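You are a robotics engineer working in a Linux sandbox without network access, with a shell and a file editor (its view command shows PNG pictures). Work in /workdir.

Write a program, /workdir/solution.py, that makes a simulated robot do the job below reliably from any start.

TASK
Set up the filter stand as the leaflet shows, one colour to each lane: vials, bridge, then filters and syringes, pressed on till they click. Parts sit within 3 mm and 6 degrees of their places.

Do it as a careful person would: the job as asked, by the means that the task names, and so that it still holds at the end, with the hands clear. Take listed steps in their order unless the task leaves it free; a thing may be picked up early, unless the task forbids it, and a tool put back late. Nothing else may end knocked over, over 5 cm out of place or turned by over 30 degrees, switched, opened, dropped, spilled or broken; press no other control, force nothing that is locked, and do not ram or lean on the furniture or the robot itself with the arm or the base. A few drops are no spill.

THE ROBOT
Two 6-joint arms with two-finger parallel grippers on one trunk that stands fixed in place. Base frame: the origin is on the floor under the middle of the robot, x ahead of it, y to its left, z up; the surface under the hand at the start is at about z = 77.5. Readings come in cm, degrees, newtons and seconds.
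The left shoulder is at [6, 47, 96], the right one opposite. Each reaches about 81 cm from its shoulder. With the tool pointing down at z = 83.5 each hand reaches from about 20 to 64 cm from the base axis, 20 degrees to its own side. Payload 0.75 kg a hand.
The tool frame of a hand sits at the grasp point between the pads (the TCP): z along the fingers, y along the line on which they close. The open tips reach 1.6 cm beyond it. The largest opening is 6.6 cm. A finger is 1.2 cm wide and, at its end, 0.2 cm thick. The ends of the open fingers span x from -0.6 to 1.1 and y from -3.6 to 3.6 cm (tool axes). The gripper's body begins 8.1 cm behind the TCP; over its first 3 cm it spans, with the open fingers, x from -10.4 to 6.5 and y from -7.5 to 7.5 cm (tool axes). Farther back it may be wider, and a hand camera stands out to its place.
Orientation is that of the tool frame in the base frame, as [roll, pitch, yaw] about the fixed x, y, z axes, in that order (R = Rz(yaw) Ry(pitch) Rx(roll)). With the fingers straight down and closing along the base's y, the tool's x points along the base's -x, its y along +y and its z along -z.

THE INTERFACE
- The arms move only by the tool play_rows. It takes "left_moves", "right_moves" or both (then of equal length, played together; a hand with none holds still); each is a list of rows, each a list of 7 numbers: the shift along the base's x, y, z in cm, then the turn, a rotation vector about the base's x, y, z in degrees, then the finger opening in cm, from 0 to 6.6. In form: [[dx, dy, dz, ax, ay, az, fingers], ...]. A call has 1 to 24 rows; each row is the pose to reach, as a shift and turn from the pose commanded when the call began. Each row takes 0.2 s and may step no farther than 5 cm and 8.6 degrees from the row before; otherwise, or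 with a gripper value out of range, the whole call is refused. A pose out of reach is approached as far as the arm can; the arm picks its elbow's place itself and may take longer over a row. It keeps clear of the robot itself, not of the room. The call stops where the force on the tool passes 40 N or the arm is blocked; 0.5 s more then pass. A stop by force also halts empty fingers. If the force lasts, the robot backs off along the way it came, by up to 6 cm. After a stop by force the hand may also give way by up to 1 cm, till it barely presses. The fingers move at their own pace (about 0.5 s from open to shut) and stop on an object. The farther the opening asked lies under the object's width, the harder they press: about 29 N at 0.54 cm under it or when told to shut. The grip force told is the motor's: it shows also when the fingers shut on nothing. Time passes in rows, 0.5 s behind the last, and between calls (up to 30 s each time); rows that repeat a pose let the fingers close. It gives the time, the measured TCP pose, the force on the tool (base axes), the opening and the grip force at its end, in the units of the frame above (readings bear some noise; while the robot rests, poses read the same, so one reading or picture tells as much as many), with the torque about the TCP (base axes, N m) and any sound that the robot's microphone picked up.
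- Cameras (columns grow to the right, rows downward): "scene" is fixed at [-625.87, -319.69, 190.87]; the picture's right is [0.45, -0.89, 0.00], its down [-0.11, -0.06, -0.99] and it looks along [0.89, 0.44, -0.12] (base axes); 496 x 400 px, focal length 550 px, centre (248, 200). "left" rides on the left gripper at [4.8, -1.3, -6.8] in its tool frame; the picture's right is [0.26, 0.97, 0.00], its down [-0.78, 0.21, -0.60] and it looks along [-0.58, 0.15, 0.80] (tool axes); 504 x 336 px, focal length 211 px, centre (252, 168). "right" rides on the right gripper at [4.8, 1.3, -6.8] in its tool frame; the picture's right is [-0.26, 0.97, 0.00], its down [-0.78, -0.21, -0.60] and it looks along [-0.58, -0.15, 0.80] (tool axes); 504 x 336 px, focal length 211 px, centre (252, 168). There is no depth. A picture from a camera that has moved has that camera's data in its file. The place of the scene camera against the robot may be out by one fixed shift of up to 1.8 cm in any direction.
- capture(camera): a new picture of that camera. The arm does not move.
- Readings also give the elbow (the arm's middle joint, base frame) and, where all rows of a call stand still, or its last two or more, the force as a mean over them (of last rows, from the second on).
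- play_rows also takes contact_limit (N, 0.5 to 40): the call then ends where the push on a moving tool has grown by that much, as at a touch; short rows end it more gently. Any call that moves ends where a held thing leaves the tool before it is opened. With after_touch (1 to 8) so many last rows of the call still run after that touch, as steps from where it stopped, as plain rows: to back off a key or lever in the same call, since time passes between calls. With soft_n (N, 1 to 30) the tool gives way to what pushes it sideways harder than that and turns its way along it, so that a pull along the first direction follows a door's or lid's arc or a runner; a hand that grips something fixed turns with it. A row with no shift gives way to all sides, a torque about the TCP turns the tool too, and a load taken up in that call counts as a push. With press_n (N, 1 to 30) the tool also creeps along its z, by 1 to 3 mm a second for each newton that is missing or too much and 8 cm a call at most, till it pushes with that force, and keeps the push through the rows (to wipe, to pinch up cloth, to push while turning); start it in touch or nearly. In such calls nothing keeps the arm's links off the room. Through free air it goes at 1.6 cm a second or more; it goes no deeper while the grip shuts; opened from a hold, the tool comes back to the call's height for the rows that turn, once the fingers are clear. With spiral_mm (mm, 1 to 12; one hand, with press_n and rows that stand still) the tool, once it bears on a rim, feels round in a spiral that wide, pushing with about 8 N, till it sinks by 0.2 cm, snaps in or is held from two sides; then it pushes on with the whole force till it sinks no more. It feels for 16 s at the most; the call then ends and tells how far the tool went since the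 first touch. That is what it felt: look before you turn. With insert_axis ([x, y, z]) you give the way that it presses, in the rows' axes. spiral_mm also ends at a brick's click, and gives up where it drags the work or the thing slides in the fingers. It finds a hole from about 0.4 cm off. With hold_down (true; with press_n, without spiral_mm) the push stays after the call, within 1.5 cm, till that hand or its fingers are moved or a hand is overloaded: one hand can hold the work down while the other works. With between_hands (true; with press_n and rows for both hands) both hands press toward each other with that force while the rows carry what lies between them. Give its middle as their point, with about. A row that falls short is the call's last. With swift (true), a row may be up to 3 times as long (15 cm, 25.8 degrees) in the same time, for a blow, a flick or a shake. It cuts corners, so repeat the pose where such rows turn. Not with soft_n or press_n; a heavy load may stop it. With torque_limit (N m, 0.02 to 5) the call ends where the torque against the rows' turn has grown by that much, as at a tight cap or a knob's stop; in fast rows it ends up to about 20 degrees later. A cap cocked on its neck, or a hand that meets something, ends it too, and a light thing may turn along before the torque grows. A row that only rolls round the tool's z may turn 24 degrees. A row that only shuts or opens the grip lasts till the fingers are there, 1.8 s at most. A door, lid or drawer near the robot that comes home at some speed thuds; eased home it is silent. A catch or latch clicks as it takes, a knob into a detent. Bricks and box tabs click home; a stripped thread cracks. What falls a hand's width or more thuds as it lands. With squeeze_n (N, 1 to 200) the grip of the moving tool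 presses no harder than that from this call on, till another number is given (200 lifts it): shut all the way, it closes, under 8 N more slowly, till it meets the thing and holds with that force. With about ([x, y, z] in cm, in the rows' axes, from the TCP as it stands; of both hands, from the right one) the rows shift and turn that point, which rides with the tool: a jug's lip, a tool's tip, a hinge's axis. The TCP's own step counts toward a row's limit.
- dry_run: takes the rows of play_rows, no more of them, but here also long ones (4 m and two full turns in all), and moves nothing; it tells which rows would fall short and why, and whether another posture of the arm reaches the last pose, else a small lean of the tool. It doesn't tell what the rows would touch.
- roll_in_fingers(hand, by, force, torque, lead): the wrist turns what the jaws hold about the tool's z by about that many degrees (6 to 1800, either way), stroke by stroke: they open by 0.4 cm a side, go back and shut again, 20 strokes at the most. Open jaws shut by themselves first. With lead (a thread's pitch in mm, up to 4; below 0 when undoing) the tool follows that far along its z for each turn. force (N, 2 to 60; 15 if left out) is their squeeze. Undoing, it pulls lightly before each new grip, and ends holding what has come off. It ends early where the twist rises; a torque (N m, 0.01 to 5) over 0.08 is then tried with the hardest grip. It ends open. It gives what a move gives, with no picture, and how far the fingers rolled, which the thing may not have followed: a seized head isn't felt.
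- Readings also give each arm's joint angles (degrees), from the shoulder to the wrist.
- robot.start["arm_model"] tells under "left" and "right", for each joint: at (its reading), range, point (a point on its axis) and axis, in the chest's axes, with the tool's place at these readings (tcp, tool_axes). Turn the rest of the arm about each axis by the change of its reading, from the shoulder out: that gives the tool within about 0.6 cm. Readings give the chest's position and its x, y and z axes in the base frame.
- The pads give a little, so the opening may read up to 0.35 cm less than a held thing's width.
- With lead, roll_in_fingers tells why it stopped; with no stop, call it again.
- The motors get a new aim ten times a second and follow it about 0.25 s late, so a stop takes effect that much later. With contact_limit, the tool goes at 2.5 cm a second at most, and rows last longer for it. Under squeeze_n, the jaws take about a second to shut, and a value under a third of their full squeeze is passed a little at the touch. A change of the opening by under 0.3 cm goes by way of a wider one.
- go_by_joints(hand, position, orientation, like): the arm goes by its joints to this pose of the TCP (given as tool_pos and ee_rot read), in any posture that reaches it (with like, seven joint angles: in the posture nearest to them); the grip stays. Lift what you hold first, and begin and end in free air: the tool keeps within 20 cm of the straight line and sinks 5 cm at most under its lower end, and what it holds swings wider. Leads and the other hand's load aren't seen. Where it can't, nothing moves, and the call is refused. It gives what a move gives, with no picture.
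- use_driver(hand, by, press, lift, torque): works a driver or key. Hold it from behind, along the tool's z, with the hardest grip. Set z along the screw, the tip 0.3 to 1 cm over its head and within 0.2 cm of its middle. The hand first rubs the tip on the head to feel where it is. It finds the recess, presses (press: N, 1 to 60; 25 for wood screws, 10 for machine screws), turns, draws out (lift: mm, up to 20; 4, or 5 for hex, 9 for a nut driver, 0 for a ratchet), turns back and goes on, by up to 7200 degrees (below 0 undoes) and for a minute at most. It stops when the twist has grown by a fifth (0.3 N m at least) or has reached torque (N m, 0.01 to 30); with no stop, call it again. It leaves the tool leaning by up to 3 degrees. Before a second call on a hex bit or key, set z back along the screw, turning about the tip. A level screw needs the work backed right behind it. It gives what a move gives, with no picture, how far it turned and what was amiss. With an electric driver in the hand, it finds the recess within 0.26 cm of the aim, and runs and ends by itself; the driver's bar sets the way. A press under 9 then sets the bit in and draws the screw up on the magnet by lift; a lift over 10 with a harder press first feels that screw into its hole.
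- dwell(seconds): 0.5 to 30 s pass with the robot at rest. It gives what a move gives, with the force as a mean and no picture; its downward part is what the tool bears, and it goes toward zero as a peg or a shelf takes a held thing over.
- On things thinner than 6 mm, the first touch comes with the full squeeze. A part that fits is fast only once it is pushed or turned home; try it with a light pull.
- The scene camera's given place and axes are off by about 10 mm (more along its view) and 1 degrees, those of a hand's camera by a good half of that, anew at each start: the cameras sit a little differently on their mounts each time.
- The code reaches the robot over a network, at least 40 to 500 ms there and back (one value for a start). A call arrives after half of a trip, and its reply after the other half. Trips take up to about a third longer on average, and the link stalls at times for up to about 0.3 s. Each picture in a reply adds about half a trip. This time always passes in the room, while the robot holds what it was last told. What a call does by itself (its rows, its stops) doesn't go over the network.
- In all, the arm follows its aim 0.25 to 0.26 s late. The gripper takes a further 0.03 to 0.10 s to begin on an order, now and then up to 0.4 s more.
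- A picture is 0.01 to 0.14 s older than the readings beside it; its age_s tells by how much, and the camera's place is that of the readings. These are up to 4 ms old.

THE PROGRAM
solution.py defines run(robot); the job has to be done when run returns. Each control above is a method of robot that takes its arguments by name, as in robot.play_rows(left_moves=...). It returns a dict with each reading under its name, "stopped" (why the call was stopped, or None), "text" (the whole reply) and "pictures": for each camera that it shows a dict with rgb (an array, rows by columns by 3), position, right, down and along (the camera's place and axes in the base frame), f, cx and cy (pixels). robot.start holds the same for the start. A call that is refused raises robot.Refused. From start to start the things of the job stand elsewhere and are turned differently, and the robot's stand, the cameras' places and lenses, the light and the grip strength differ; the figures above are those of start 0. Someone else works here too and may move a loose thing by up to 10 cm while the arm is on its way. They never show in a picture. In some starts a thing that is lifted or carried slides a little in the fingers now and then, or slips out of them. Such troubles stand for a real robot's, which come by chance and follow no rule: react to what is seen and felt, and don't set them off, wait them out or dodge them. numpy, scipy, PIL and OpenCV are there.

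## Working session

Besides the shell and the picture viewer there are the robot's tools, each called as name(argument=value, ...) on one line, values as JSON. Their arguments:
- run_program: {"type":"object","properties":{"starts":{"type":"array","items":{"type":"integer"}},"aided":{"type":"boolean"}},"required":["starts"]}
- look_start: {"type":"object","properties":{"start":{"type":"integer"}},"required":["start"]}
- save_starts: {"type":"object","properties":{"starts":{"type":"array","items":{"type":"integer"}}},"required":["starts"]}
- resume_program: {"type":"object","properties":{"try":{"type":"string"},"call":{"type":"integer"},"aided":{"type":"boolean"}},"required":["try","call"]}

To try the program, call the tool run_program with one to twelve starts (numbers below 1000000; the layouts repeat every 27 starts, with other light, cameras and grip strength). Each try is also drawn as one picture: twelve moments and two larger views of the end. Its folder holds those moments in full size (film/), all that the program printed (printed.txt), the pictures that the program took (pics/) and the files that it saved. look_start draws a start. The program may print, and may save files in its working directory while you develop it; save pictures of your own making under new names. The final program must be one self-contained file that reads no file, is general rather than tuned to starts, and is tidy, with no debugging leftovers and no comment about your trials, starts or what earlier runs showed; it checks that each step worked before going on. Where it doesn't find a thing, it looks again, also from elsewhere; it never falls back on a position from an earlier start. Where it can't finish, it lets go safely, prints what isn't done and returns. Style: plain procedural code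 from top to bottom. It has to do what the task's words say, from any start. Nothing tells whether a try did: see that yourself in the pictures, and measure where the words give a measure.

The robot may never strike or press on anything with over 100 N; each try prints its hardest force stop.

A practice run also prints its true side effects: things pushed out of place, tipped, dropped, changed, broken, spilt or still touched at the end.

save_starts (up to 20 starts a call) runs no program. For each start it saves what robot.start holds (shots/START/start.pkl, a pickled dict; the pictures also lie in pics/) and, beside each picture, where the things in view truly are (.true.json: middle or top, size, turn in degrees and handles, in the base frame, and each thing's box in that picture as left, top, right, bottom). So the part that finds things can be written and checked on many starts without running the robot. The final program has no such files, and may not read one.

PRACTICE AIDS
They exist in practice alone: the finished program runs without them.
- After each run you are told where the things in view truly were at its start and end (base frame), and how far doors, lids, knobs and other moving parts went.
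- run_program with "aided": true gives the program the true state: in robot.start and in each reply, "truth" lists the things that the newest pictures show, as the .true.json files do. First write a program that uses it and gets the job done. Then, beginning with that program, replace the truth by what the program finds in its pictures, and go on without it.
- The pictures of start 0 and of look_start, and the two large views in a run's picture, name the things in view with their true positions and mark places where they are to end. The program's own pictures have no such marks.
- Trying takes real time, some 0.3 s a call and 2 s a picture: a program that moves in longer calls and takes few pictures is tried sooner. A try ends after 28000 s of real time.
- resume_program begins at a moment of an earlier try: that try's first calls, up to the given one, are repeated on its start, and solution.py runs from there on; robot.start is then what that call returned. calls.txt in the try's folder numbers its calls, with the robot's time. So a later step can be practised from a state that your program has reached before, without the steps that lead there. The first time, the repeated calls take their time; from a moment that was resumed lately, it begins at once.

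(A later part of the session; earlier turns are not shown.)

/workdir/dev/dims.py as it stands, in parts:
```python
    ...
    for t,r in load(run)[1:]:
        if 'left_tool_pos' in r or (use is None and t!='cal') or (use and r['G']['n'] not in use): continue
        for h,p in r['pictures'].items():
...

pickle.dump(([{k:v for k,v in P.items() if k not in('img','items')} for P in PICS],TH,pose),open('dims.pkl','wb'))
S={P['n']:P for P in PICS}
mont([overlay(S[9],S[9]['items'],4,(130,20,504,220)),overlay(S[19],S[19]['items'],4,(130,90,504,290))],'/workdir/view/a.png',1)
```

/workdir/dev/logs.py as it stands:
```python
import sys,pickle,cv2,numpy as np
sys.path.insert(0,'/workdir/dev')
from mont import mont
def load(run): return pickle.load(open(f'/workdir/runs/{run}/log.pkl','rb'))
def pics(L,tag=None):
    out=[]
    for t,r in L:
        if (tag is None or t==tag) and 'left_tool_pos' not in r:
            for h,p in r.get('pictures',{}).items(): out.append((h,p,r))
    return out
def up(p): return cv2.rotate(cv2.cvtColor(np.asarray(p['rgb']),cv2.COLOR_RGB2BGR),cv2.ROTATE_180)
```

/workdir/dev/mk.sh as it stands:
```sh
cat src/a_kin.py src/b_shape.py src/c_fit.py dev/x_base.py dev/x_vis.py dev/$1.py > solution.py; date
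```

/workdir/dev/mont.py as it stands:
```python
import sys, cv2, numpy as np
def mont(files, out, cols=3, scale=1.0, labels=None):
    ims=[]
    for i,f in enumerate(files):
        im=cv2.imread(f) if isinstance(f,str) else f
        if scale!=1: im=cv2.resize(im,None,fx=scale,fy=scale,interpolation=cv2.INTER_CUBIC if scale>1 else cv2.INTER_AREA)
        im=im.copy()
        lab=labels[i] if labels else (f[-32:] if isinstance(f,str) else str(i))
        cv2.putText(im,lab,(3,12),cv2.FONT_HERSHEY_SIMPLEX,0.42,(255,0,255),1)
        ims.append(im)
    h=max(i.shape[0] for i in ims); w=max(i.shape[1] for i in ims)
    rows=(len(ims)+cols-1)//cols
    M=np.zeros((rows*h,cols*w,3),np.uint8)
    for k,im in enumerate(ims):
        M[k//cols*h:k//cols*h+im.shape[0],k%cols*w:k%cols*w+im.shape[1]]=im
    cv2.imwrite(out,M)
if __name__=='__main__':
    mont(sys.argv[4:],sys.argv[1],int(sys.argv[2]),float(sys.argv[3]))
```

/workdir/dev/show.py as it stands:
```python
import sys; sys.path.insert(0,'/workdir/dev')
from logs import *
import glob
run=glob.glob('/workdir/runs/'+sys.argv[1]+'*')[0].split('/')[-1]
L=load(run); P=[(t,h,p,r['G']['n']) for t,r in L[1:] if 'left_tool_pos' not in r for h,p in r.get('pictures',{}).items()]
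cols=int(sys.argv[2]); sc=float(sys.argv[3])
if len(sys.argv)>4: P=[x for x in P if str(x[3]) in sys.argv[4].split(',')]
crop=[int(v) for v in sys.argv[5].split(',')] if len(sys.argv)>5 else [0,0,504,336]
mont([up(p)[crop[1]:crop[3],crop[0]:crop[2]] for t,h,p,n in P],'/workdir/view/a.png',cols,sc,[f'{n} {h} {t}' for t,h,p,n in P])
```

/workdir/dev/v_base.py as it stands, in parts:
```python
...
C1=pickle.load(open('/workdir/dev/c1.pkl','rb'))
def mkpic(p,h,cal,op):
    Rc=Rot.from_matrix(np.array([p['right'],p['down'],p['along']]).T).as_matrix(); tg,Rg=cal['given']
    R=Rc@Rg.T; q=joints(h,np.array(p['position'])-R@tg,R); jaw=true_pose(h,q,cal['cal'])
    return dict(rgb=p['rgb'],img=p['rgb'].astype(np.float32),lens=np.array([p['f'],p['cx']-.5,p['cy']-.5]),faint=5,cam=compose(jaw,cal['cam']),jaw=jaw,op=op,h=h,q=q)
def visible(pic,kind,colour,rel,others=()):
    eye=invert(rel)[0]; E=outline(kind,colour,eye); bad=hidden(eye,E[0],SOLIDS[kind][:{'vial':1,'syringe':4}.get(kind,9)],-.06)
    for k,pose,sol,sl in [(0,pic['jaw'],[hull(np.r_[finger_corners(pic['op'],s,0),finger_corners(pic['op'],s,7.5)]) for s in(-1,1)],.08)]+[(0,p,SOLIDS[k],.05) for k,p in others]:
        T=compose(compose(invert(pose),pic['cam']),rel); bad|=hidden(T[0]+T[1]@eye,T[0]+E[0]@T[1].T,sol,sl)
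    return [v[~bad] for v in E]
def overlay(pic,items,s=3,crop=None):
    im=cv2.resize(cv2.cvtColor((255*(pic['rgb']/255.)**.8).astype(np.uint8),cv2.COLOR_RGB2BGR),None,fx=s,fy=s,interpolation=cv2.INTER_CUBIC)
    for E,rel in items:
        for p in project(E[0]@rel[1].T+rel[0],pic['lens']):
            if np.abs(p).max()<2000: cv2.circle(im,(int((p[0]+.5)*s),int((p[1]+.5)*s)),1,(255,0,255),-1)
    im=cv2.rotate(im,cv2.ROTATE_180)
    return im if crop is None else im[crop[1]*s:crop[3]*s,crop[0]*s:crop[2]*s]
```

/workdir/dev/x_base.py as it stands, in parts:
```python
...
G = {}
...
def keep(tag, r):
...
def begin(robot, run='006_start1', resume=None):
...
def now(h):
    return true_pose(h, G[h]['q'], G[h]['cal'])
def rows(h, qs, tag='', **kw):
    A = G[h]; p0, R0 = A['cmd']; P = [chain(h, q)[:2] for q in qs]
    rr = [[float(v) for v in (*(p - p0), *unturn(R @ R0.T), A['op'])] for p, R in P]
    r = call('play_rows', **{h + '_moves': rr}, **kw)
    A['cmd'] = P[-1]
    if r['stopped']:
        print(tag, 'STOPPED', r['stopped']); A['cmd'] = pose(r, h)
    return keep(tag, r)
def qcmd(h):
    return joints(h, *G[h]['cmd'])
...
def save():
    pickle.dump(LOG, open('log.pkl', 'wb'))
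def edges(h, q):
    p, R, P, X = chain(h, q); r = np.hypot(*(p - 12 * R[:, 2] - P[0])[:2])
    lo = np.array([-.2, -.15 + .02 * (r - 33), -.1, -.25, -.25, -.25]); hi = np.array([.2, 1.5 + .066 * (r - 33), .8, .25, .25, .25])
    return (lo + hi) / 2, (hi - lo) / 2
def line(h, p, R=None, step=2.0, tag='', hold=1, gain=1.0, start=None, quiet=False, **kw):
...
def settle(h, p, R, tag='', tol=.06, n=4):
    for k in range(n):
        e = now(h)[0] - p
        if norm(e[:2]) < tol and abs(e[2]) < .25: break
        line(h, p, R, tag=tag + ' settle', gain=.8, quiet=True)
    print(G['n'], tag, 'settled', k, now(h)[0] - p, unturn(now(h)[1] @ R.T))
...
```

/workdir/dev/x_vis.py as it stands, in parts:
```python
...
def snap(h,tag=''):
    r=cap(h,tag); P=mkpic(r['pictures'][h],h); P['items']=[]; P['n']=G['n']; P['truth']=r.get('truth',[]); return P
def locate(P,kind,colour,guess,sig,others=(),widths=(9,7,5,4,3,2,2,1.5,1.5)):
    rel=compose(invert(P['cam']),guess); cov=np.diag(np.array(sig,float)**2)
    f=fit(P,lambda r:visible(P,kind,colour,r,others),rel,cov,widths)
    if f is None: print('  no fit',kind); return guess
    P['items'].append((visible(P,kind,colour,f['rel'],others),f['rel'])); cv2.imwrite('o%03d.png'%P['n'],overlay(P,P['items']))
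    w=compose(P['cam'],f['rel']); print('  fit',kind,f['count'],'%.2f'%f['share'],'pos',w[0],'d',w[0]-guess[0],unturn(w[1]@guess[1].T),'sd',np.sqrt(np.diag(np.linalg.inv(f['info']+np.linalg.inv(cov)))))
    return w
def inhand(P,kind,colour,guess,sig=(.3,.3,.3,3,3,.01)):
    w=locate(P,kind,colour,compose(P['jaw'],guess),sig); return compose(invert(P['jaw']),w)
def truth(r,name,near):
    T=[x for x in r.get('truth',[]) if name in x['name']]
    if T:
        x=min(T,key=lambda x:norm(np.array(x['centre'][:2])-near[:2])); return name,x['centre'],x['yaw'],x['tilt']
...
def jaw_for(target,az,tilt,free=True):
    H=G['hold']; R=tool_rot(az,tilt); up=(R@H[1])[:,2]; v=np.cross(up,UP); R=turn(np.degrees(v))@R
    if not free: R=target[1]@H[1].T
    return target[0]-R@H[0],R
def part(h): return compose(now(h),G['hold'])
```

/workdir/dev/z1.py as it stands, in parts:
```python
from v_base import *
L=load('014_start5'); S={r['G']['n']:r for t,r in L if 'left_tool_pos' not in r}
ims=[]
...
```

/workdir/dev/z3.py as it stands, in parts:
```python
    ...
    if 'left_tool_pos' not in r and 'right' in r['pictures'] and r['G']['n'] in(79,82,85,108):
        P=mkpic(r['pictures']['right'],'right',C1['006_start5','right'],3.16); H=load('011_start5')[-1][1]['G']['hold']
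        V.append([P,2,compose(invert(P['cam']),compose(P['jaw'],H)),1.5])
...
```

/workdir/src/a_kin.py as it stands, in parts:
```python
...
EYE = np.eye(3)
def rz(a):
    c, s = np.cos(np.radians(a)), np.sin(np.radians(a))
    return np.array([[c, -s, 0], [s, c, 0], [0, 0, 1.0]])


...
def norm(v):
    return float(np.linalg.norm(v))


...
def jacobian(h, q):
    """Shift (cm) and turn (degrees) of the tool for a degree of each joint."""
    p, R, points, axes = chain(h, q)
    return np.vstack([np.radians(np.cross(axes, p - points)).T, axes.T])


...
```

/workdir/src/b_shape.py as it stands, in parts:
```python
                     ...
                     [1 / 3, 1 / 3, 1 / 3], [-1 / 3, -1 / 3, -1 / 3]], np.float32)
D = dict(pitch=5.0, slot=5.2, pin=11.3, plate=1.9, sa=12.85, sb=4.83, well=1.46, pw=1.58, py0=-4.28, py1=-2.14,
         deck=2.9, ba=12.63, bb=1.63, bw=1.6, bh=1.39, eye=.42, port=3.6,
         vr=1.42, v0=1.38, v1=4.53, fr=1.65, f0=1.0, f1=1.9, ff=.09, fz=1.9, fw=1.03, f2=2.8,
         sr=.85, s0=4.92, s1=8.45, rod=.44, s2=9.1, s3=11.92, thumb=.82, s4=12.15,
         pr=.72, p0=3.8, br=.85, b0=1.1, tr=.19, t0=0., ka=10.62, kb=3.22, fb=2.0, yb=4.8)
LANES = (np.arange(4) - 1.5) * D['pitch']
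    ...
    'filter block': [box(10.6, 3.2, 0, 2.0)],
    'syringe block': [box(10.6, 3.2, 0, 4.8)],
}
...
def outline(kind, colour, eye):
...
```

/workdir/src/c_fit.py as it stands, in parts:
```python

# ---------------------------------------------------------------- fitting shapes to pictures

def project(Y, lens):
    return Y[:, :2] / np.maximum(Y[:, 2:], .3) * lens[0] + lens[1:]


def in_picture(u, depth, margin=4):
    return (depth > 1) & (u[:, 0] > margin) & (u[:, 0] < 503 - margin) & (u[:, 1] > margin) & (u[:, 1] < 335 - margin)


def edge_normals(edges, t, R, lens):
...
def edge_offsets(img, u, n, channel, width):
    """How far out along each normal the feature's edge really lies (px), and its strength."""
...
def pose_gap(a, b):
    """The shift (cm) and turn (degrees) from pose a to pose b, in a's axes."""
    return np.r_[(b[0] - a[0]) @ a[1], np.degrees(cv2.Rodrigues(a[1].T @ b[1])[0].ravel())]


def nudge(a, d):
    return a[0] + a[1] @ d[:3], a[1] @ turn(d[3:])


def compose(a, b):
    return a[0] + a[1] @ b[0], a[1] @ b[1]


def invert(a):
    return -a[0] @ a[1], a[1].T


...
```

```bash
cd /workdir && sed -i "s/sa=12.85, sb=4.83, well=1.46, pw=1.58, py0=-4.28, py1=-2.14/sa=12.83, sb=4.82, well=1.49, pw=1.6, py0=-4.3, py1=-2.1/; s/deck=2.9, ba=12.63, bb=1.63, bw=1.6, bh=1.39, eye=.42/deck=2.82, ba=12.61, bb=1.61, bw=1.6, bh=1.4, eye=.43/; s/v0=1.38, v1=4.53, fr=1.65, f0=1.0, f1=1.9, ff=.09, fz=1.9, fw=1.03/v0=1.33, v1=4.52, fr=1.645, f0=1.0, f1=1.9, ff=.09, fz=1.9, fw=1.05/; s/sr=.85, s0=4.92, s1=8.45, rod=.44, s2=9.1, s3=11.92, thumb=.82, s4=12.15/sr=.87, s0=4.88, s1=8.46, rod=.52, s2=9.3, s3=11.88, thumb=.93, s4=12.13/" src/b_shape.py && cd dev && cat > z2.py <<'EOF'
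from v_base import *
PICS,TH,pose=pickle.load(open('dims.pkl','rb'))
V=[]
for P in PICS:
    P['img']=P['rgb'].astype(np.float32)
    for i,t in enumerate(TH):
        if t[0]=='syringe':
            rel=compose(invert(P['cam']),pose[i]); X=rel[0]+rel[1]@[0,0,8]; u=project(X[None],P['lens'])
            if norm(X)<32 and in_picture(u,X[2:],25)[0]: V.append([P,t[1],rel,0,[(u[0],pose[j]) for j,u in enumerate(TH) if j!=i and norm(pose[j][0]-pose[i][0])<20]])
nf=len(V); L=load('014_start5')
for t,r in L[1:]:
    if 'left_tool_pos' not in r and 'right' in r['pictures'] and r['G']['n'] in(107,115,118,121):
        P=mkpic(r['pictures']['right'],'right',C1['006_start5','right'],1.54 if r['G']['n']>107 else 3.6); H=[r for t,r in L if r['G']['n']==113][0]['G']['hold']
        if r['G']['n']>107: V.append([P,2,compose(invert(P['cam']),compose(P['jaw'],H)),1.5,[]])
        else: V.append([P,2,compose(invert(P['cam']),(np.array([54.3,-30.4,78.3]),EYE)),.3,[('syringe block',(np.array([53.3,-38.1,77.5]),rz(-97)))]])
print(nf,len(V))
def run(names):
  r0=[v[2] for v in V]
  for W in (7,7,5,5,4,4,3,3,2,2,2,1.5,1.5,1.5,1.5):
    N=len(names); H=np.eye(N)*(1e1 if W<6 else 1e6); g=np.zeros(N); keep=[]; rs=[]
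    for v,p0 in zip(V,r0):
        P,c,rel,st_,oth=v; E=visible(P,'syringe',c,rel,oth)
        if len(E[0])<25: keep.append(None); rs.append([9]); continue
        X,u,n=edge_normals(E,*rel,P['lens']); off,st=edge_offsets(P['img'],u,n,E[3],W); ok=(st>4)&in_picture(u,X[:,2])
        w=ok/(1+(off/(.3*W))**2)**2/.3**2; rs.append(off[ok]); eye=invert(rel)[0]; E0=outline('syringe',c,eye)[0]
        idx=((E0[None]-E[0][:,None])**2).sum(2).argmin(1); J=np.zeros((len(u),N)); f=lambda Y:((project(Y,P['lens'])-u)*n).sum(1)/1e-4
        for k,name in enumerate(names):
                D[name]+=1e-4; E1=outline('syringe',c,eye)[0]; D[name]-=1e-4
                if len(E1)==len(E0): J[:,k]=f(E1[idx]@rel[1].T+rel[0])
        Jp=np.array([f(E[0]@nudge(rel,d)[1].T+nudge(rel,d)[0]) for d in np.eye(6)*1e-4]).T
        Pr=np.diag(1/np.array([.3]*3+[st_,st_,.01])**2) if st_ else np.diag(1/np.array([.03,.03,.05,.1,.1,.01])**2)
        A=np.linalg.inv(Jp.T@(Jp*w[:,None])+Pr); B=Jp.T@(J*w[:,None]); a=Jp.T@(w*off)-Pr@pose_gap(p0,rel)
        H+=J.T@(J*w[:,None])-B.T@A@B; g+=J.T@(w*off)-B.T@A@a; keep.append((A,B,a))
    d=np.linalg.solve(H,g)
    for k,name in enumerate(names): D[name]+=d[k]
    for v,k in zip(V,keep):
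        if k: v[2]=nudge(v[2],k[0]@(k[2]-k[1]@d))
  print({k:round(float(D[k]),3) for k in names},np.sqrt(np.diag(np.linalg.inv(H))),'med',np.median(np.abs(np.concatenate(rs))),[(len(r),round(float(np.median(np.abs(r))),2)) for r in rs[nf:]])
  for v,p in zip(V[nf:],r0[nf:]): J=compose(compose(invert(v[0]['jaw']),v[0]['cam']),v[2]); print('   ',J[0],J[1][:,2],J[0]+5.7*J[1][:,2],pose_gap(p,v[2]))
  out=[v[2] for v in V]
  for v,p in zip(V,r0): v[2]=p
  return out
o=run(['sr','s0','s1','rod','s3','thumb','s4','pr','p0','br','b0','tr','t0']); o=run(['sr','s0','s1','rod','s3','thumb','s4','pr','p0','br','b0','tr','t0'])
ims=[overlay(V[k][0],[(visible(V[k][0],'syringe',2,o[k],V[k][4]),o[k])],3,(170,0,330,336)) for k in(-4,-3,-1)]
mont(ims,'/workdir/view/a.png',3)
EOF
python3 z2.py
```

```text
22 26
{'sr': 0.876, 's0': 4.874, 's1': 8.455, 'rod': 0.54, 's3': 11.878, 'thumb': 0.928, 's4': 12.11, 'pr': 0.764, 'p0': 3.695, 'br': 0.852, 'b0': 0.986, 'tr': 0.213, 't0': 0.079} [0.002 0.012 0.012 0.002 0.012 0.005 0.012 0.006 0.013 0.003 0.022 0.004 0.033] med 0.0948243960738182 [(48, 0.05), (77, 0.06), (56, 0.06), (59, 0.1)]
    [ 3.121 -0.366  7.26 ] [-0.765  0.001 -0.644] [-1.241 -0.361  3.591] [-0.042 -0.148  0.403  0.11  -0.012 -0.   ]
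    [ 4.47  -0.097  3.872] [-0.76   0.021 -0.65 ] [0.138 0.022 0.17 ] [ 0.104 -0.151  0.146 -1.659 -0.469  0.001]
    [ 4.469 -0.096  3.873] [-0.76   0.02  -0.649] [0.134 0.021 0.174] [ 0.105 -0.15   0.145 -1.636 -0.427  0.002]
    [ 4.471 -0.092  3.875] [-0.761  0.02  -0.649] [0.134 0.02  0.177] [ 0.105 -0.146  0.143 -1.591 -0.401  0.001]
{'sr': 0.876, 's0': 4.873, 's1': 8.455, 'rod': 0.54, 's3': 11.877, 'thumb': 0.928, 's4': 12.109, 'pr': 0.764, 'p0': 3.694, 'br': 0.852, 'b0': 0.986, 'tr': 0.213, 't0': 0.076} [0.002 0.012 0.012 0.002 0.012 0.004 0.012 0.006 0.013 0.003 0.022 0.004 0.033] med 0.09518367424607277 [(51, 0.04), (77, 0.06), (56, 0.06), (60, 0.11)]
    [ 3.119 -0.366  7.261] [-0.765  0.001 -0.644] [-1.242 -0.36   3.591] [-0.04  -0.148  0.404  0.102 -0.033 -0.   ]
    [ 4.468 -0.097  3.873] [-0.76   0.021 -0.65 ] [0.137 0.022 0.17 ] [ 0.105 -0.151  0.146 -1.66  -0.474  0.001]
    [ 4.469 -0.096  3.873] [-0.761  0.02  -0.649] [0.132 0.02  0.176] [ 0.105 -0.15   0.145 -1.631 -0.4    0.001]
    [ 4.47  -0.092  3.874] [-0.761  0.02  -0.649] [0.133 0.02  0.177] [ 0.105 -0.146  0.144 -1.593 -0.393  0.001]
```

View /workdir/view/a.png

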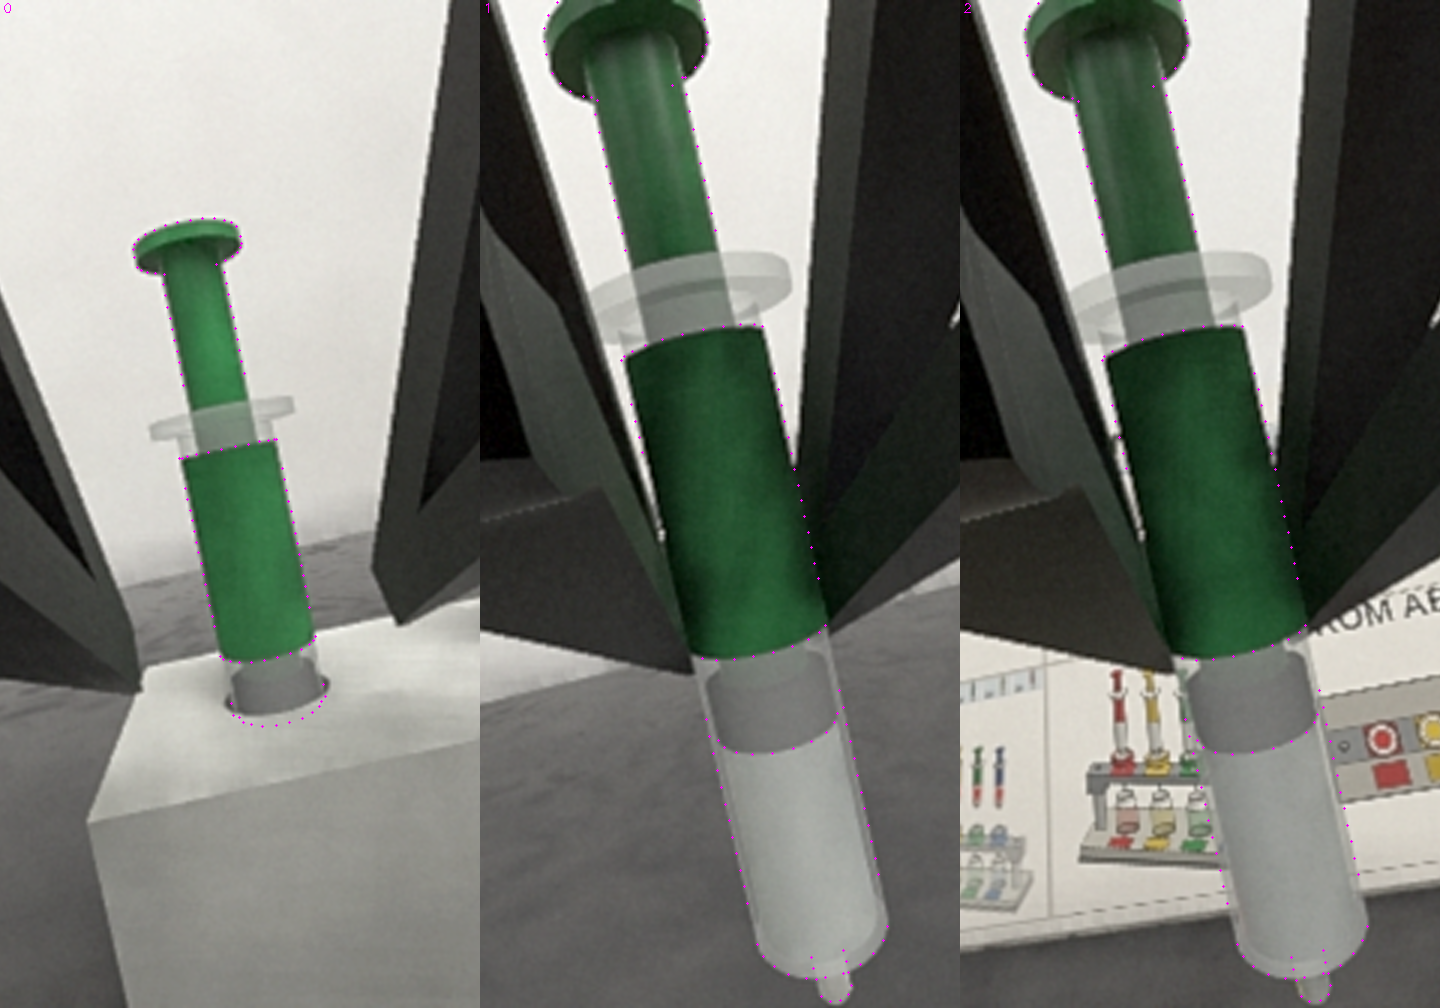

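```bash
cd /workdir && sed -i "s/sr=.87, s0=4.88, s1=8.46, rod=.52, s2=9.3, s3=11.88, thumb=.93, s4=12.13/sr=.875, s0=4.874, s1=8.455, rod=.54, s2=9.3, s3=11.877, thumb=.928, s4=12.11/; s/pr=.72, p0=3.8, br=.85, b0=1.1, tr=.19, t0=0./pr=.764, p0=3.694, br=.852, b0=.986, tr=.213, t0=.07/" src/b_shape.py && sed -i "s/faint=5/faint=4/" dev/x_vis.py dev/v_base.py && cat >> dev/x_vis.py <<'EOF'
def press(h,depth,ff=5):
    A=G[h]; q=A['q']; sag,band=edges(h,q); J=jacobian(h,q); tau=J[2]*57.3/100*-ff
    dq=np.degrees(tau/np.array([1e9,1e9,290,130,130,130])); n=int(np.ceil(depth/.2)); qs=[]
    for k in range(1,n+1):
        x=q-sag+dq*min(1,1.6*k/n); x[1]+=band[1]+depth*k/n/-J[2,1]; qs.append(x)
    return rows(h,qs+[qs[-1]],'press')
EOF
cat > dev/x9.py <<'EOF'
def run(robot):
    begin(robot,resume=('014_start5',123))
    try:
        h='right'; B=G['B']; F=G['F']; up=lambda S,z,x=0,y=0:(S[0]+S[1]@[x,y,z],S[1])
        p,R=now('left'); line('left',p-7*R[:,2],R)
        p,R=jaw_for((F[0]+rz(25)@[-5,-3,4],F[1]),25,50); line(h,now(h)[0]+[0,0,1]); line(h,p,R,hold=2)
        P=snap(h,'look'); G['hold']=inhand(P,'syringe',2,G['hold']); F=locate(P,'filter',2,up(B,2.85,2.5),(.3,.3,.3,.5,.5,.01),[('syringe',part(h))]); G['F']=F=(F[0],EYE)
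        for off in (.3,.25,.2,.16,.12,.08,0):
            o=rz(25)@[0,off,0]
            p,R=jaw_for((F[0]+o+[0,0,3.15],EYE),25,50); line(h,p+[0,0,1],R,1,quiet=True); line(h,p,R,.4,quiet=True); settle(h,p,R,tol=.04,n=5)
            a=part(h)[0]-F[0]; r=press(h,1.8); print('OFF',off,a@rz(25),(part(h)[0]-F[0])@rz(25),truth(r,'syringe',p),truth(r,'bridge',p),r.get('heard'),r[h+'_wrist_force'],G[h]['q']-qcmd(h))
            snap('left','side')
            if r.get('heard'): break
            line(h,p+[0,0,.5],R,.5,quiet=True); P=snap(h,'held'); G['hold']=inhand(P,'syringe',2,G['hold'])
        P=snap(h,'in'); G['hold']=inhand(P,'syringe',2,G['hold']); print((part(h)[0]-F[0])@rz(25))
    finally:
        save()
EOF
sh dev/mk.sh x9
```

```text
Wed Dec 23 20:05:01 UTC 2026
```

resume_program(try="014_start5", call=123, aided=true)

```text
start 5: the program ran to its end; ended at 192 s after 25 calls; force stops 0; side effects: fs syringe green is still touched; picture: runs/015_start5/film.png
truly, at the start (base frame, cm): filter stand middle [45.5, -2.0, 82.5], turned -97.0 degrees; port bridge middle [32.3, -7.4, 79.3], turned -90.0 degrees; collecting vial middle [52.8, 30.3, 80.3], turned -63.0 degrees; collecting vial middle [34.7, 14.3, 80.3], turned -115.0 degrees; disc filter middle [37.8, -32.5, 79.9], turned -127.0 degrees; sample syringe middle [52.3, -45.8, 84.4], turned -97.0 degrees; disc filter middle [31.6, -40.9, 79.9], turned -127.0 degrees; sample syringe middle [52.9, -40.7, 84.4], turned -97.0 degrees; disc filter middle [40.9, -28.4, 79.9], turned -127.0 degrees; sample syringe middle [54.3, -30.4, 84.4], turned -97.0 degrees; disc filter middle [34.7, -36.7, 79.9], turned -127.0 degrees; sample syringe middle [53.6, -35.5, 84.4], turned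 -97.0 degrees; filter block middle [36.2, -34.6, 78.5], turned -127.0 degrees; vial tray middle [44.0, 22.0, 78.1], turned -90.0 degrees; syringe block middle [53.3, -38.1, 79.9], turned -97.0 degrees
truly, at the end (base frame, cm): filter stand middle [45.5, -2.0, 82.5], turned -97.0 degrees; port bridge middle [45.5, -2.0, 86.4], turned -97.0 degrees; collecting vial middle [52.8, 30.3, 80.3], turned -63.0 degrees; collecting vial middle [59.8, 29.9, 80.3], turned 113.0 degrees; collecting vial middle [56.7, 24.0, 80.3], turned -174.0 degrees; collecting vial middle [44.5, -9.5, 81.0], turned -112.0 degrees; disc filter middle [37.8, -32.6, 79.9], turned -127.0 degrees; sample syringe middle [52.3, -45.8, 84.4], turned -97.0 degrees; disc filter middle [31.6, -40.9, 79.9], turned -127.0 degrees; sample syringe middle [53.0, -40.7, 84.4], turned -97.0 degrees; disc filter middle [45.1, -4.4, 88.9], turned -55.0 degrees; sample syringe middle [45.1, -4.4, 95.7], turned -73.0 degrees; disc filter middle [34.7, -36.7, 79.9], turned -127.0 degrees; sample syringe middle [53.6, -35.5, 84.4], turned -97.0 degrees; vial tray middle [44.0, 22.0, 78.1], turned -90.0 degrees; filter leaflet middle [76.2, 5.6, 90.8], turned -83.0 degrees
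124  t 166.2 err [-0.14  0.05  1.14] [-1.09 -0.29 -0.6 ] q-qc [-0.46  0.79  0.11  8.22 -1.1  -8.37] F [8.6, -9.5, -5.2] []
125  t 167.3 err [ 0.06  0.13 -0.02] [-0.2   0.16 -0.2 ] q-qc [-0.08  3.01  0.11  0.27  0.32 -0.23] F [3.3, 4.8, -4.7] []
126  t 168.9 err [ 0.01 -0.07 -0.08] [ 0.02 -0.   -0.19] q-qc [ 0.15  2.28  0.06 -0.14  0.26  0.29] F [6.0, 11.2, -2.3] []
  fit syringe 61 0.48 pos [42.34 -9.13 91.2 ] d [0.1  0.12 0.06] [-0.18 -0.41  0.  ] sd [0.01 0.01 0.01 0.04 0.13 0.01]
  fit filter 46 0.87 pos [45.23 -4.5  87.46] d [0.02 0.03 0.17] [-0.04  0.32 -0.  ] sd [0.04 0.05 0.04 0.34 0.35 0.01]
134  settled 4 [ 0.02 -0.05 -0.06] [ 0.08  0.2  -0.01]
OFF 0.3 [-0.01  0.26  3.09] [0.12 0.2  2.81] ('syringe', [45.2, -4.1, 96.3], -72.0, 1) ('bridge', [45.5, -2.0, 86.4], -97.0, 0) None [-5.0, -7.8, 9.5] [-0.01 -1.13 -0.18 -0.84 -0.16  0.23]
  fit syringe 60 0.47 pos [44.95 -4.27 91.38] d [-0.07 -0.02  0.01] [-0.15  0.68  0.  ] sd [0.01 0.01 0.   0.05 0.12 0.01]
145  settled 4 [-0.05 -0.1  -0.07] [ 0.05  0.13 -0.17]
OFF 0.25 [-0.1   0.19  3.08] [-0.09 -0.07  2.14] ('syringe', [45.1, -4.4, 95.7], -73.0, 1) ('bridge', [45.5, -2.0, 86.4], -97.0, 0) snap, pop [-4.3, -7.8, 7.8] [-0.13 -0.67  0.09 -0.79 -0.19  0.01]
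  fit syringe 58 0.45 pos [45.19 -4.56 89.57] d [ 0.01  0.02 -0.01] [ 0.21  0.18 -0.  ] sd [0.01 0.01 0.01 0.05 0.14 0.01]
[-0.07 -0.05  2.13]
```

```bash
cd /workdir && cat runs/015*/printed.txt | cut -c1-330
```

```text
124  t 166.2 err [-0.14  0.05  1.14] [-1.09 -0.29 -0.6 ] q-qc [-0.46  0.79  0.11  8.22 -1.1  -8.37] F [8.6, -9.5, -5.2] []
125  t 167.3 err [ 0.06  0.13 -0.02] [-0.2   0.16 -0.2 ] q-qc [-0.08  3.01  0.11  0.27  0.32 -0.23] F [3.3, 4.8, -4.7] []
126  t 168.9 err [ 0.01 -0.07 -0.08] [ 0.02 -0.   -0.19] q-qc [ 0.15  2.28  0.06 -0.14  0.26  0.29] F [6.0, 11.2, -2.3] []
  fit syringe 61 0.48 pos [42.34 -9.13 91.2 ] d [0.1  0.12 0.06] [-0.18 -0.41  0.  ] sd [0.01 0.01 0.01 0.04 0.13 0.01]
  fit filter 46 0.87 pos [45.23 -4.5  87.46] d [0.02 0.03 0.17] [-0.04  0.32 -0.  ] sd [0.04 0.05 0.04 0.34 0.35 0.01]
134  settled 4 [ 0.02 -0.05 -0.06] [ 0.08  0.2  -0.01]
OFF 0.3 [-0.01  0.26  3.09] [0.12 0.2  2.81] ('syringe', [45.2, -4.1, 96.3], -72.0, 1) ('bridge', [45.5, -2.0, 86.4], -97.0, 0) None [-5.0, -7.8, 9.5] [-0.01 -1.13 -0.18 -0.84 -0.16  0.23]
  fit syringe 60 0.47 pos [44.95 -4.27 91.38] d [-0.07 -0.02  0.01] [-0.15  0.68  0.  ] sd [0.01 0.01 0.   0.05 0.12 0.01]
145  settled 4 [-0.05 -0.1  -0.07] [ 0.05  0.13 -0.17]
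OFF 0.25 [-0.1   0.19  3.08] [-0.09 -0.07  2.14] ('syringe', [45.1, -4.4, 95.7], -73.0, 1) ('bridge', [45.5, -2.0, 86.4], -97.0, 0) snap, pop [-4.3, -7.8, 7.8] [-0.13 -0.67  0.09 -0.79 -0.19  0.01]
  fit syringe 58 0.45 pos [45.19 -4.56 89.57] d [ 0.01  0.02 -0.01] [ 0.21  0.18 -0.  ] sd [0.01 0.01 0.01 0.05 0.14 0.01]
[-0.07 -0.05  2.13]
```

```bash
cd /workdir && python3 - <<'EOF'
import sys; sys.path.insert(0,'dev')
from logs import *
L=load('015_start5')
for t,r in L:
    if r.get('heard'): print(r['text']); print([ (x['name'],x['centre'],x['tilt']) for x in r['truth']]); print([k for k in r])
print([x for x in L[-1][1]['truth'] if 'syr' in x['name'] or 'disc' in x['name']])
EOF
python3 dev/show.py 015 2 4 136,147 190,70,340,240
```

```text
time_s: 191.9
left_tool_pos: [38.9, 5.21, 96.72]
left_ee_rot: [-174.5, 54.8, 138.7]
left_wrist_force: [2.8, -3.2, -1.9]
left_wrist_torque: [-0.01, 0.03, -0.04]
left_opening: 4.04
left_finger_force: 0.1
left_joint angles: [53.5, 11.0, 0.0, 111.5, -58.1, 5.2, 65.0]
left_elbow: [12.89, 37.69, 124.3]
right_tool_pos: [44.05, -2.54, 96.02]
right_ee_rot: [-174.6, 52.5, -146.7]
right_wrist_force: [-4.3, -7.8, 7.8]
right_wrist_torque: [0.11, -0.13, 0.16]
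right_opening: 1.54
right_finger_force: 32.4
right_joint angles: [57.5, 23.3, 0.0, 92.5, -58.6, 28.7, 71.0]
right_elbow: [15.27, -32.4, 121.22]
right joints allow a turn about the tool's z of: [100.0, -240.0]
chest position: [-0.01, 0.01, 95.99]
chest axes: [[1.0, 0.0, 0.0001], [0.0, 1.0, 0.0], [-0.0001, 0.0, 1.0]]
heard: snap, pop
[('filter stand', [45.5, -2.0, 82.5], 0), ('port bridge', [45.5, -2.0, 86.4], 0), ('collecting vial', [52.8, 30.3, 80.3], 0), ('collecting vial', [59.8, 29.9, 80.3], 0), ('collecting vial', [56.7, 24.0, 80.3], 0), ('collecting vial', [44.5, -9.5, 81.0], 0), ('disc filter', [37.8, -32.6, 79.9], 0), ('sample syringe', [52.3, -45.8, 84.4], 0), ('disc filter', [31.6, -40.9, 79.9], 0), ('sample syringe', [53.0, -40.7, 84.4], 0), ('disc filter', [45.1, -4.4, 88.9], 1), ('sample syringe', [45.1, -4.4, 95.7], 1), ('disc filter', [34.7, -36.7, 79.9], 0), ('sample syringe', [53.6, -35.5, 84.4], 0), ('vial tray', [44.0, 22.0, 78.1], 0), ('filter leaflet', [76.2, 5.6, 90.8], 0)]
['stopped', 'text', 'time_s', 'left_tool_pos', 'left_ee_rot', 'left_wrist_force', 'left_wrist_torque', 'left_opening', 'left_finger_force', 'left_joint angles', 'left_elbow', 'right_tool_pos', 'right_ee_rot', 'right_wrist_force', 'right_wrist_torque', 'right_opening', 'right_finger_force', 'right_joint angles', 'right_elbow', "right joints allow a turn about the tool's z of", 'chest position', 'chest axes', 'heard', 'truth', 'pictures', 'call', 'real', 'G']
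[{'name': 'disc filter', 'centre': [37.8, -32.6, 79.9], 'size': [3.3, 3.3, 2.8], 'yaw': -127.0, 'tilt': 0, 'foot_top_z': [78.5, 81.3]}, {'name': 'sample syringe', 'centre': [52.3, -45.8, 84.4], 'size': [2.6, 2.6, 12.2], 'yaw': -97.0, 'tilt': 0, 'foot_top_z': [78.3, 90.5]}, {'name': 'disc filter', 'centre': [31.6, -40.9, 79.9], 'size': [3.3, 3.3, 2.8], 'yaw': -127.0, 'tilt': 0, 'foot_top_z': [78.5, 81.3]}, {'name': 'sample syringe', 'centre': [53.0, -40.7, 84.4], 'size': [2.6, 2.6, 12.2], 'yaw': -97.0, 'tilt': 0, 'foot_top_z': [78.3, 90.5]}, {'name': 'disc filter', 'centre': [45.1, -4.4, 88.9], 'size': [3.3, 3.3, 2.8], 'yaw': -55.0, 'tilt': 1, 'foot_top_z': [87.5, 90.3]}, {'name': 'sample syringe', 'centre': [45.1, -4.4, 95.7], 'size': [2.6, 2.6, 12.2], 'yaw': -73.0, 'tilt': 1, 'foot_top_z': [89.6, 101.8]}, {'name': 'disc filter', 'centre': [34.7, -36.7, 79.9], 'size': [3.3, 3.3, 2.8], 'yaw': -127.0, 'tilt': 0, 'foot_top_z': [78.5, 81.3]}, {'name': 'sample syringe', 'centre': [53.6, -35.5, 84.4], 'size': [2.6, 2.6, 12.2], 'yaw': -97.0, 'tilt': 0, 'foot_top_z': [78.3, 90.5]}]
```

View /workdir/view/a.png

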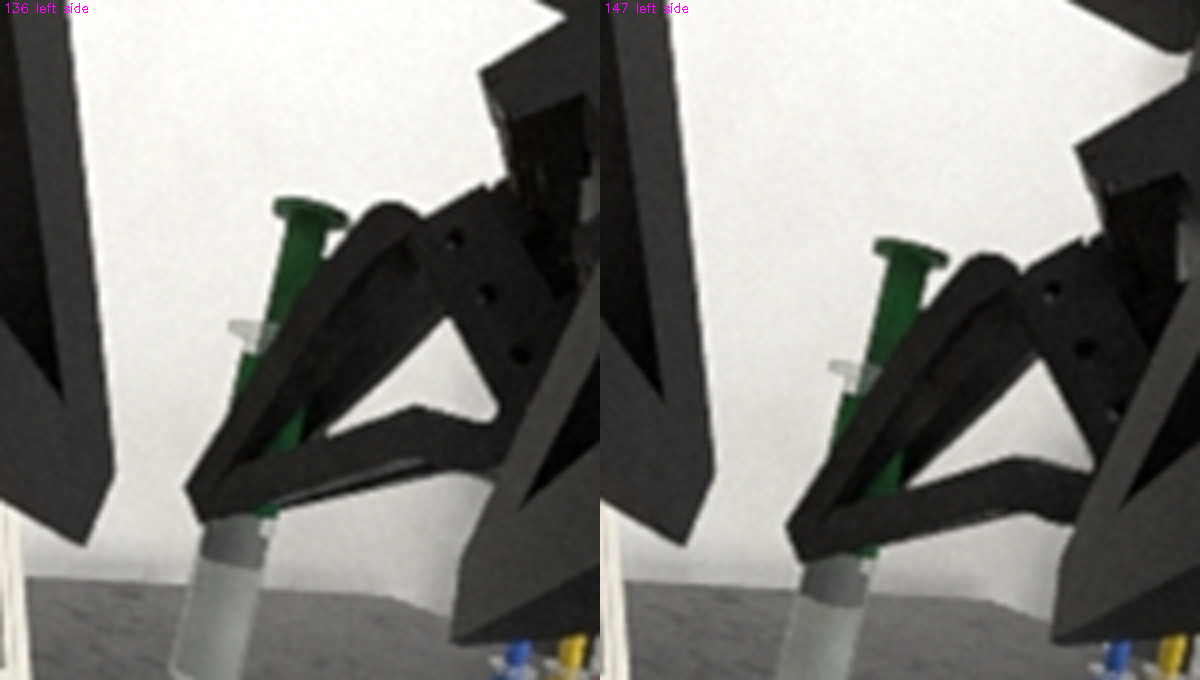

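```bash
cd /workdir && cat > dev/x9.py <<'EOF'
def run(robot):
    begin(robot,resume=('015_start5',148))
    try:
        h='right'; B=G['B']; F=G['F']; p,R=now(h)
        def tell(t,r): print(t,(part(h)[0]-F[0])@rz(25),truth(r,'syringe',p),truth(r,'filter',p),truth(r,'bridge',p),r.get('heard'),r[h+'_wrist_force'])
        for dz in (0,.3,.7,1.2):
            tell('pull',line(h,p+[0,0,dz],R,.3,quiet=True))
        for k in range(2):
            line(h,p+[0,0,.9],R,.4,quiet=True); tell('press',press(h,1.8))
            for dz in (0,.3,.7,1.2):
                tell('pull',line(h,p+[0,0,dz],R,.3,quiet=True))
    finally:
        save()
EOF
sh dev/mk.sh x9
```

```text
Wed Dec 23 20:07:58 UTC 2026
```

resume_program(try="015_start5", call=148, aided=true)

```text
start 5: the program ran to its end; ended at 213 s after 16 calls; force stops 0; side effects: fs syringe green is still touched; picture: runs/016_start5/film.png
truly, at the start (base frame, cm): filter stand middle [45.5, -2.0, 82.5], turned -97.0 degrees; port bridge middle [32.3, -7.4, 79.3], turned -90.0 degrees; collecting vial middle [52.8, 30.3, 80.3], turned -63.0 degrees; collecting vial middle [34.7, 14.3, 80.3], turned -115.0 degrees; disc filter middle [37.8, -32.5, 79.9], turned -127.0 degrees; sample syringe middle [52.3, -45.8, 84.4], turned -97.0 degrees; disc filter middle [31.6, -40.9, 79.9], turned -127.0 degrees; sample syringe middle [52.9, -40.7, 84.4], turned -97.0 degrees; disc filter middle [40.9, -28.4, 79.9], turned -127.0 degrees; sample syringe middle [54.3, -30.4, 84.4], turned -97.0 degrees; disc filter middle [34.7, -36.7, 79.9], turned -127.0 degrees; sample syringe middle [53.6, -35.5, 84.4], turned -97.0 degrees; filter block middle [36.2, -34.6, 78.5], turned -127.0 degrees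; vial tray middle [44.0, 22.0, 78.1], turned -90.0 degrees; syringe block middle [53.3, -38.1, 79.9], turned -97.0 degrees
truly, at the end (base frame, cm): filter stand middle [45.5, -2.0, 82.5], turned -97.0 degrees; port bridge middle [45.4, -2.0, 86.4], turned -97.0 degrees; collecting vial middle [52.8, 30.3, 80.3], turned -63.0 degrees; collecting vial middle [59.8, 29.9, 80.3], turned 113.0 degrees; collecting vial middle [56.7, 24.0, 80.3], turned -174.0 degrees; collecting vial middle [44.5, -9.5, 81.0], turned -112.0 degrees; disc filter middle [37.8, -32.6, 79.9], turned -127.0 degrees; disc filter middle [31.6, -40.9, 79.9], turned -127.0 degrees; disc filter middle [45.2, -4.4, 90.2], turned -55.0 degrees; sample syringe middle [45.2, -4.4, 96.9], turned -73.0 degrees; disc filter middle [34.7, -36.7, 79.9], turned -127.0 degrees; vial tray middle [44.0, 22.0, 78.1], turned -90.0 degrees; filter leaflet middle [76.2, 5.6, 90.8], turned -83.0 degrees; filter block middle [36.3, -34.6, 78.5], turned -127.0 degrees; syringe block middle [53.3, -38.1, 79.9], turned -97.0 degrees
pull [-0.07 -0.05  2.15] ('syringe', [45.2, -4.4, 95.7], -72.0, 1) ('filter', [45.1, -4.4, 88.9], -55.0, 1) ('bridge', [45.4, -2.0, 86.4], -97.0, 0) None [-1.1, -0.6, 5.2]
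pull [ 0.01 -0.02  2.45] ('syringe', [45.3, -4.3, 96.0], -73.0, 1) ('filter', [45.3, -4.4, 89.2], -55.0, 1) ('bridge', [45.5, -2.0, 86.4], -97.0, 0) None [2.4, 3.3, -5.7]
pull [-0.06 -0.03  2.86] ('syringe', [45.2, -4.4, 96.4], -73.0, 0) ('filter', [45.2, -4.4, 89.6], -55.0, 0) ('bridge', [45.5, -2.0, 86.4], -97.0, 0) None [1.5, 0.3, -6.7]
pull [-0.08 -0.    3.3 ] ('syringe', [45.2, -4.4, 96.9], -73.0, 0) ('filter', [45.1, -4.4, 90.1], -55.0, 0) ('bridge', [45.5, -2.0, 86.4], -97.0, 0) None [1.2, 0.1, -6.6]
press [-0.1  -0.14  2.13] ('syringe', [45.2, -4.4, 95.7], -73.0, 1) ('filter', [45.1, -4.5, 88.9], -55.0, 1) ('bridge', [45.4, -2.0, 86.4], -97.0, 0) None [-5.1, -5.5, 9.1]
pull [-0.16 -0.09  2.14] ('syringe', [45.1, -4.5, 95.7], -73.0, 0) ('filter', [45.1, -4.5, 88.9], -55.0, 0) ('bridge', [45.4, -2.0, 86.4], -97.0, 0) None [6.7, 12.1, -1.1]
pull [-0.09 -0.05  2.54] ('syringe', [45.2, -4.4, 96.1], -73.0, 0) ('filter', [45.1, -4.4, 89.3], -55.0, 0) ('bridge', [45.4, -2.0, 86.4], -97.0, 0) None [0.4, -0.8, -7.9]
pull [-0.08  0.04  2.94] ('syringe', [45.2, -4.3, 96.5], -73.0, 0) ('filter', [45.1, -4.4, 89.7], -55.0, 0) ('bridge', [45.4, -2.0, 86.4], -97.0, 0) None [1.9, 0.9, -5.9]
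pull [-0.12  0.09  3.42] ('syringe', [45.1, -4.3, 97.0], -73.0, 0) ('filter', [45.1, -4.3, 90.2], -55.0, 0) ('bridge', [45.4, -2.0, 86.4], -97.0, 0) None [0.5, 0.7, -6.4]
press [-0.15 -0.17  2.14] ('syringe', [45.2, -4.5, 95.7], -73.0, 1) ('filter', [45.1, -4.5, 88.9], -56.0, 1) ('bridge', [45.4, -2.1, 86.4], -97.0, 0) None [-2.1, -2.7, 12.1]
pull [-0.21 -0.09  2.13] ('syringe', [45.1, -4.5, 95.7], -73.0, 0) ('filter', [45.1, -4.5, 88.9], -55.0, 0) ('bridge', [45.4, -2.1, 86.4], -97.0, 0) None [6.3, 10.1, -2.3]
pull [-0.19 -0.07  2.5 ] ('syringe', [45.1, -4.5, 96.0], -73.0, 0) ('filter', [45.1, -4.5, 89.3], -55.0, 0) ('bridge', [45.4, -2.1, 86.4], -97.0, 0) None [0.1, 0.3, -6.7]
pull [-0.06 -0.06  2.84] ('syringe', [45.2, -4.4, 96.4], -73.0, 0) ('filter', [45.2, -4.5, 89.6], -56.0, 0) ('bridge', [45.4, -2.0, 86.4], -97.0, 0) None [3.1, 2.2, -5.7]
pull [-0.09  0.    3.38] ('syringe', [45.2, -4.4, 96.9], -73.0, 0) ('filter', [45.2, -4.4, 90.2], -55.0, 0) ('bridge', [45.4, -2.0, 86.4], -97.0, 0) None [1.0, 0.1, -6.8]
```

```bash
cd /workdir && cat > dev/x9.py <<'EOF'
def run(robot):
    begin(robot,resume=('015_start5',148))
    try:
        h='right'; B=G['B']; F=G['F']; p,R=now(h)
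        def tell(t,r): print(G['n'],t,(part(h)[0]-F[0])@rz(25),truth(r,'syringe',p),truth(r,'filter',p),truth(r,'bridge',p),r.get('heard'),r[h+'_wrist_force'],r[h+'_wrist_torque'])
        for d,ff in ((.6,4),(1.,6),(1.4,8),(1.8,11),(2.4,15),(3,19)):
            r=press(h,d,ff); tell('press %.1f'%d,r)
            if r.get('heard'): break
        for dz in (0,.3,.7,1.2,3):
            tell('pull',line(h,p+[0,0,dz],R,.3,quiet=True))
        line(h,p+[0,0,1.],R,.4,quiet=True); settle(h,p+[0,0,1.],R)
        for d,ff in ((.6,2),(.6,2),(.6,4),(1.,6),(1.4,8),(1.8,11),(2.4,15)):
            r=press(h,d,ff); tell('press %.1f'%d,r)
            if r.get('heard'): break
    finally:
        save()
EOF
sh dev/mk.sh x9
```

```text
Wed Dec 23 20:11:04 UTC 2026
```

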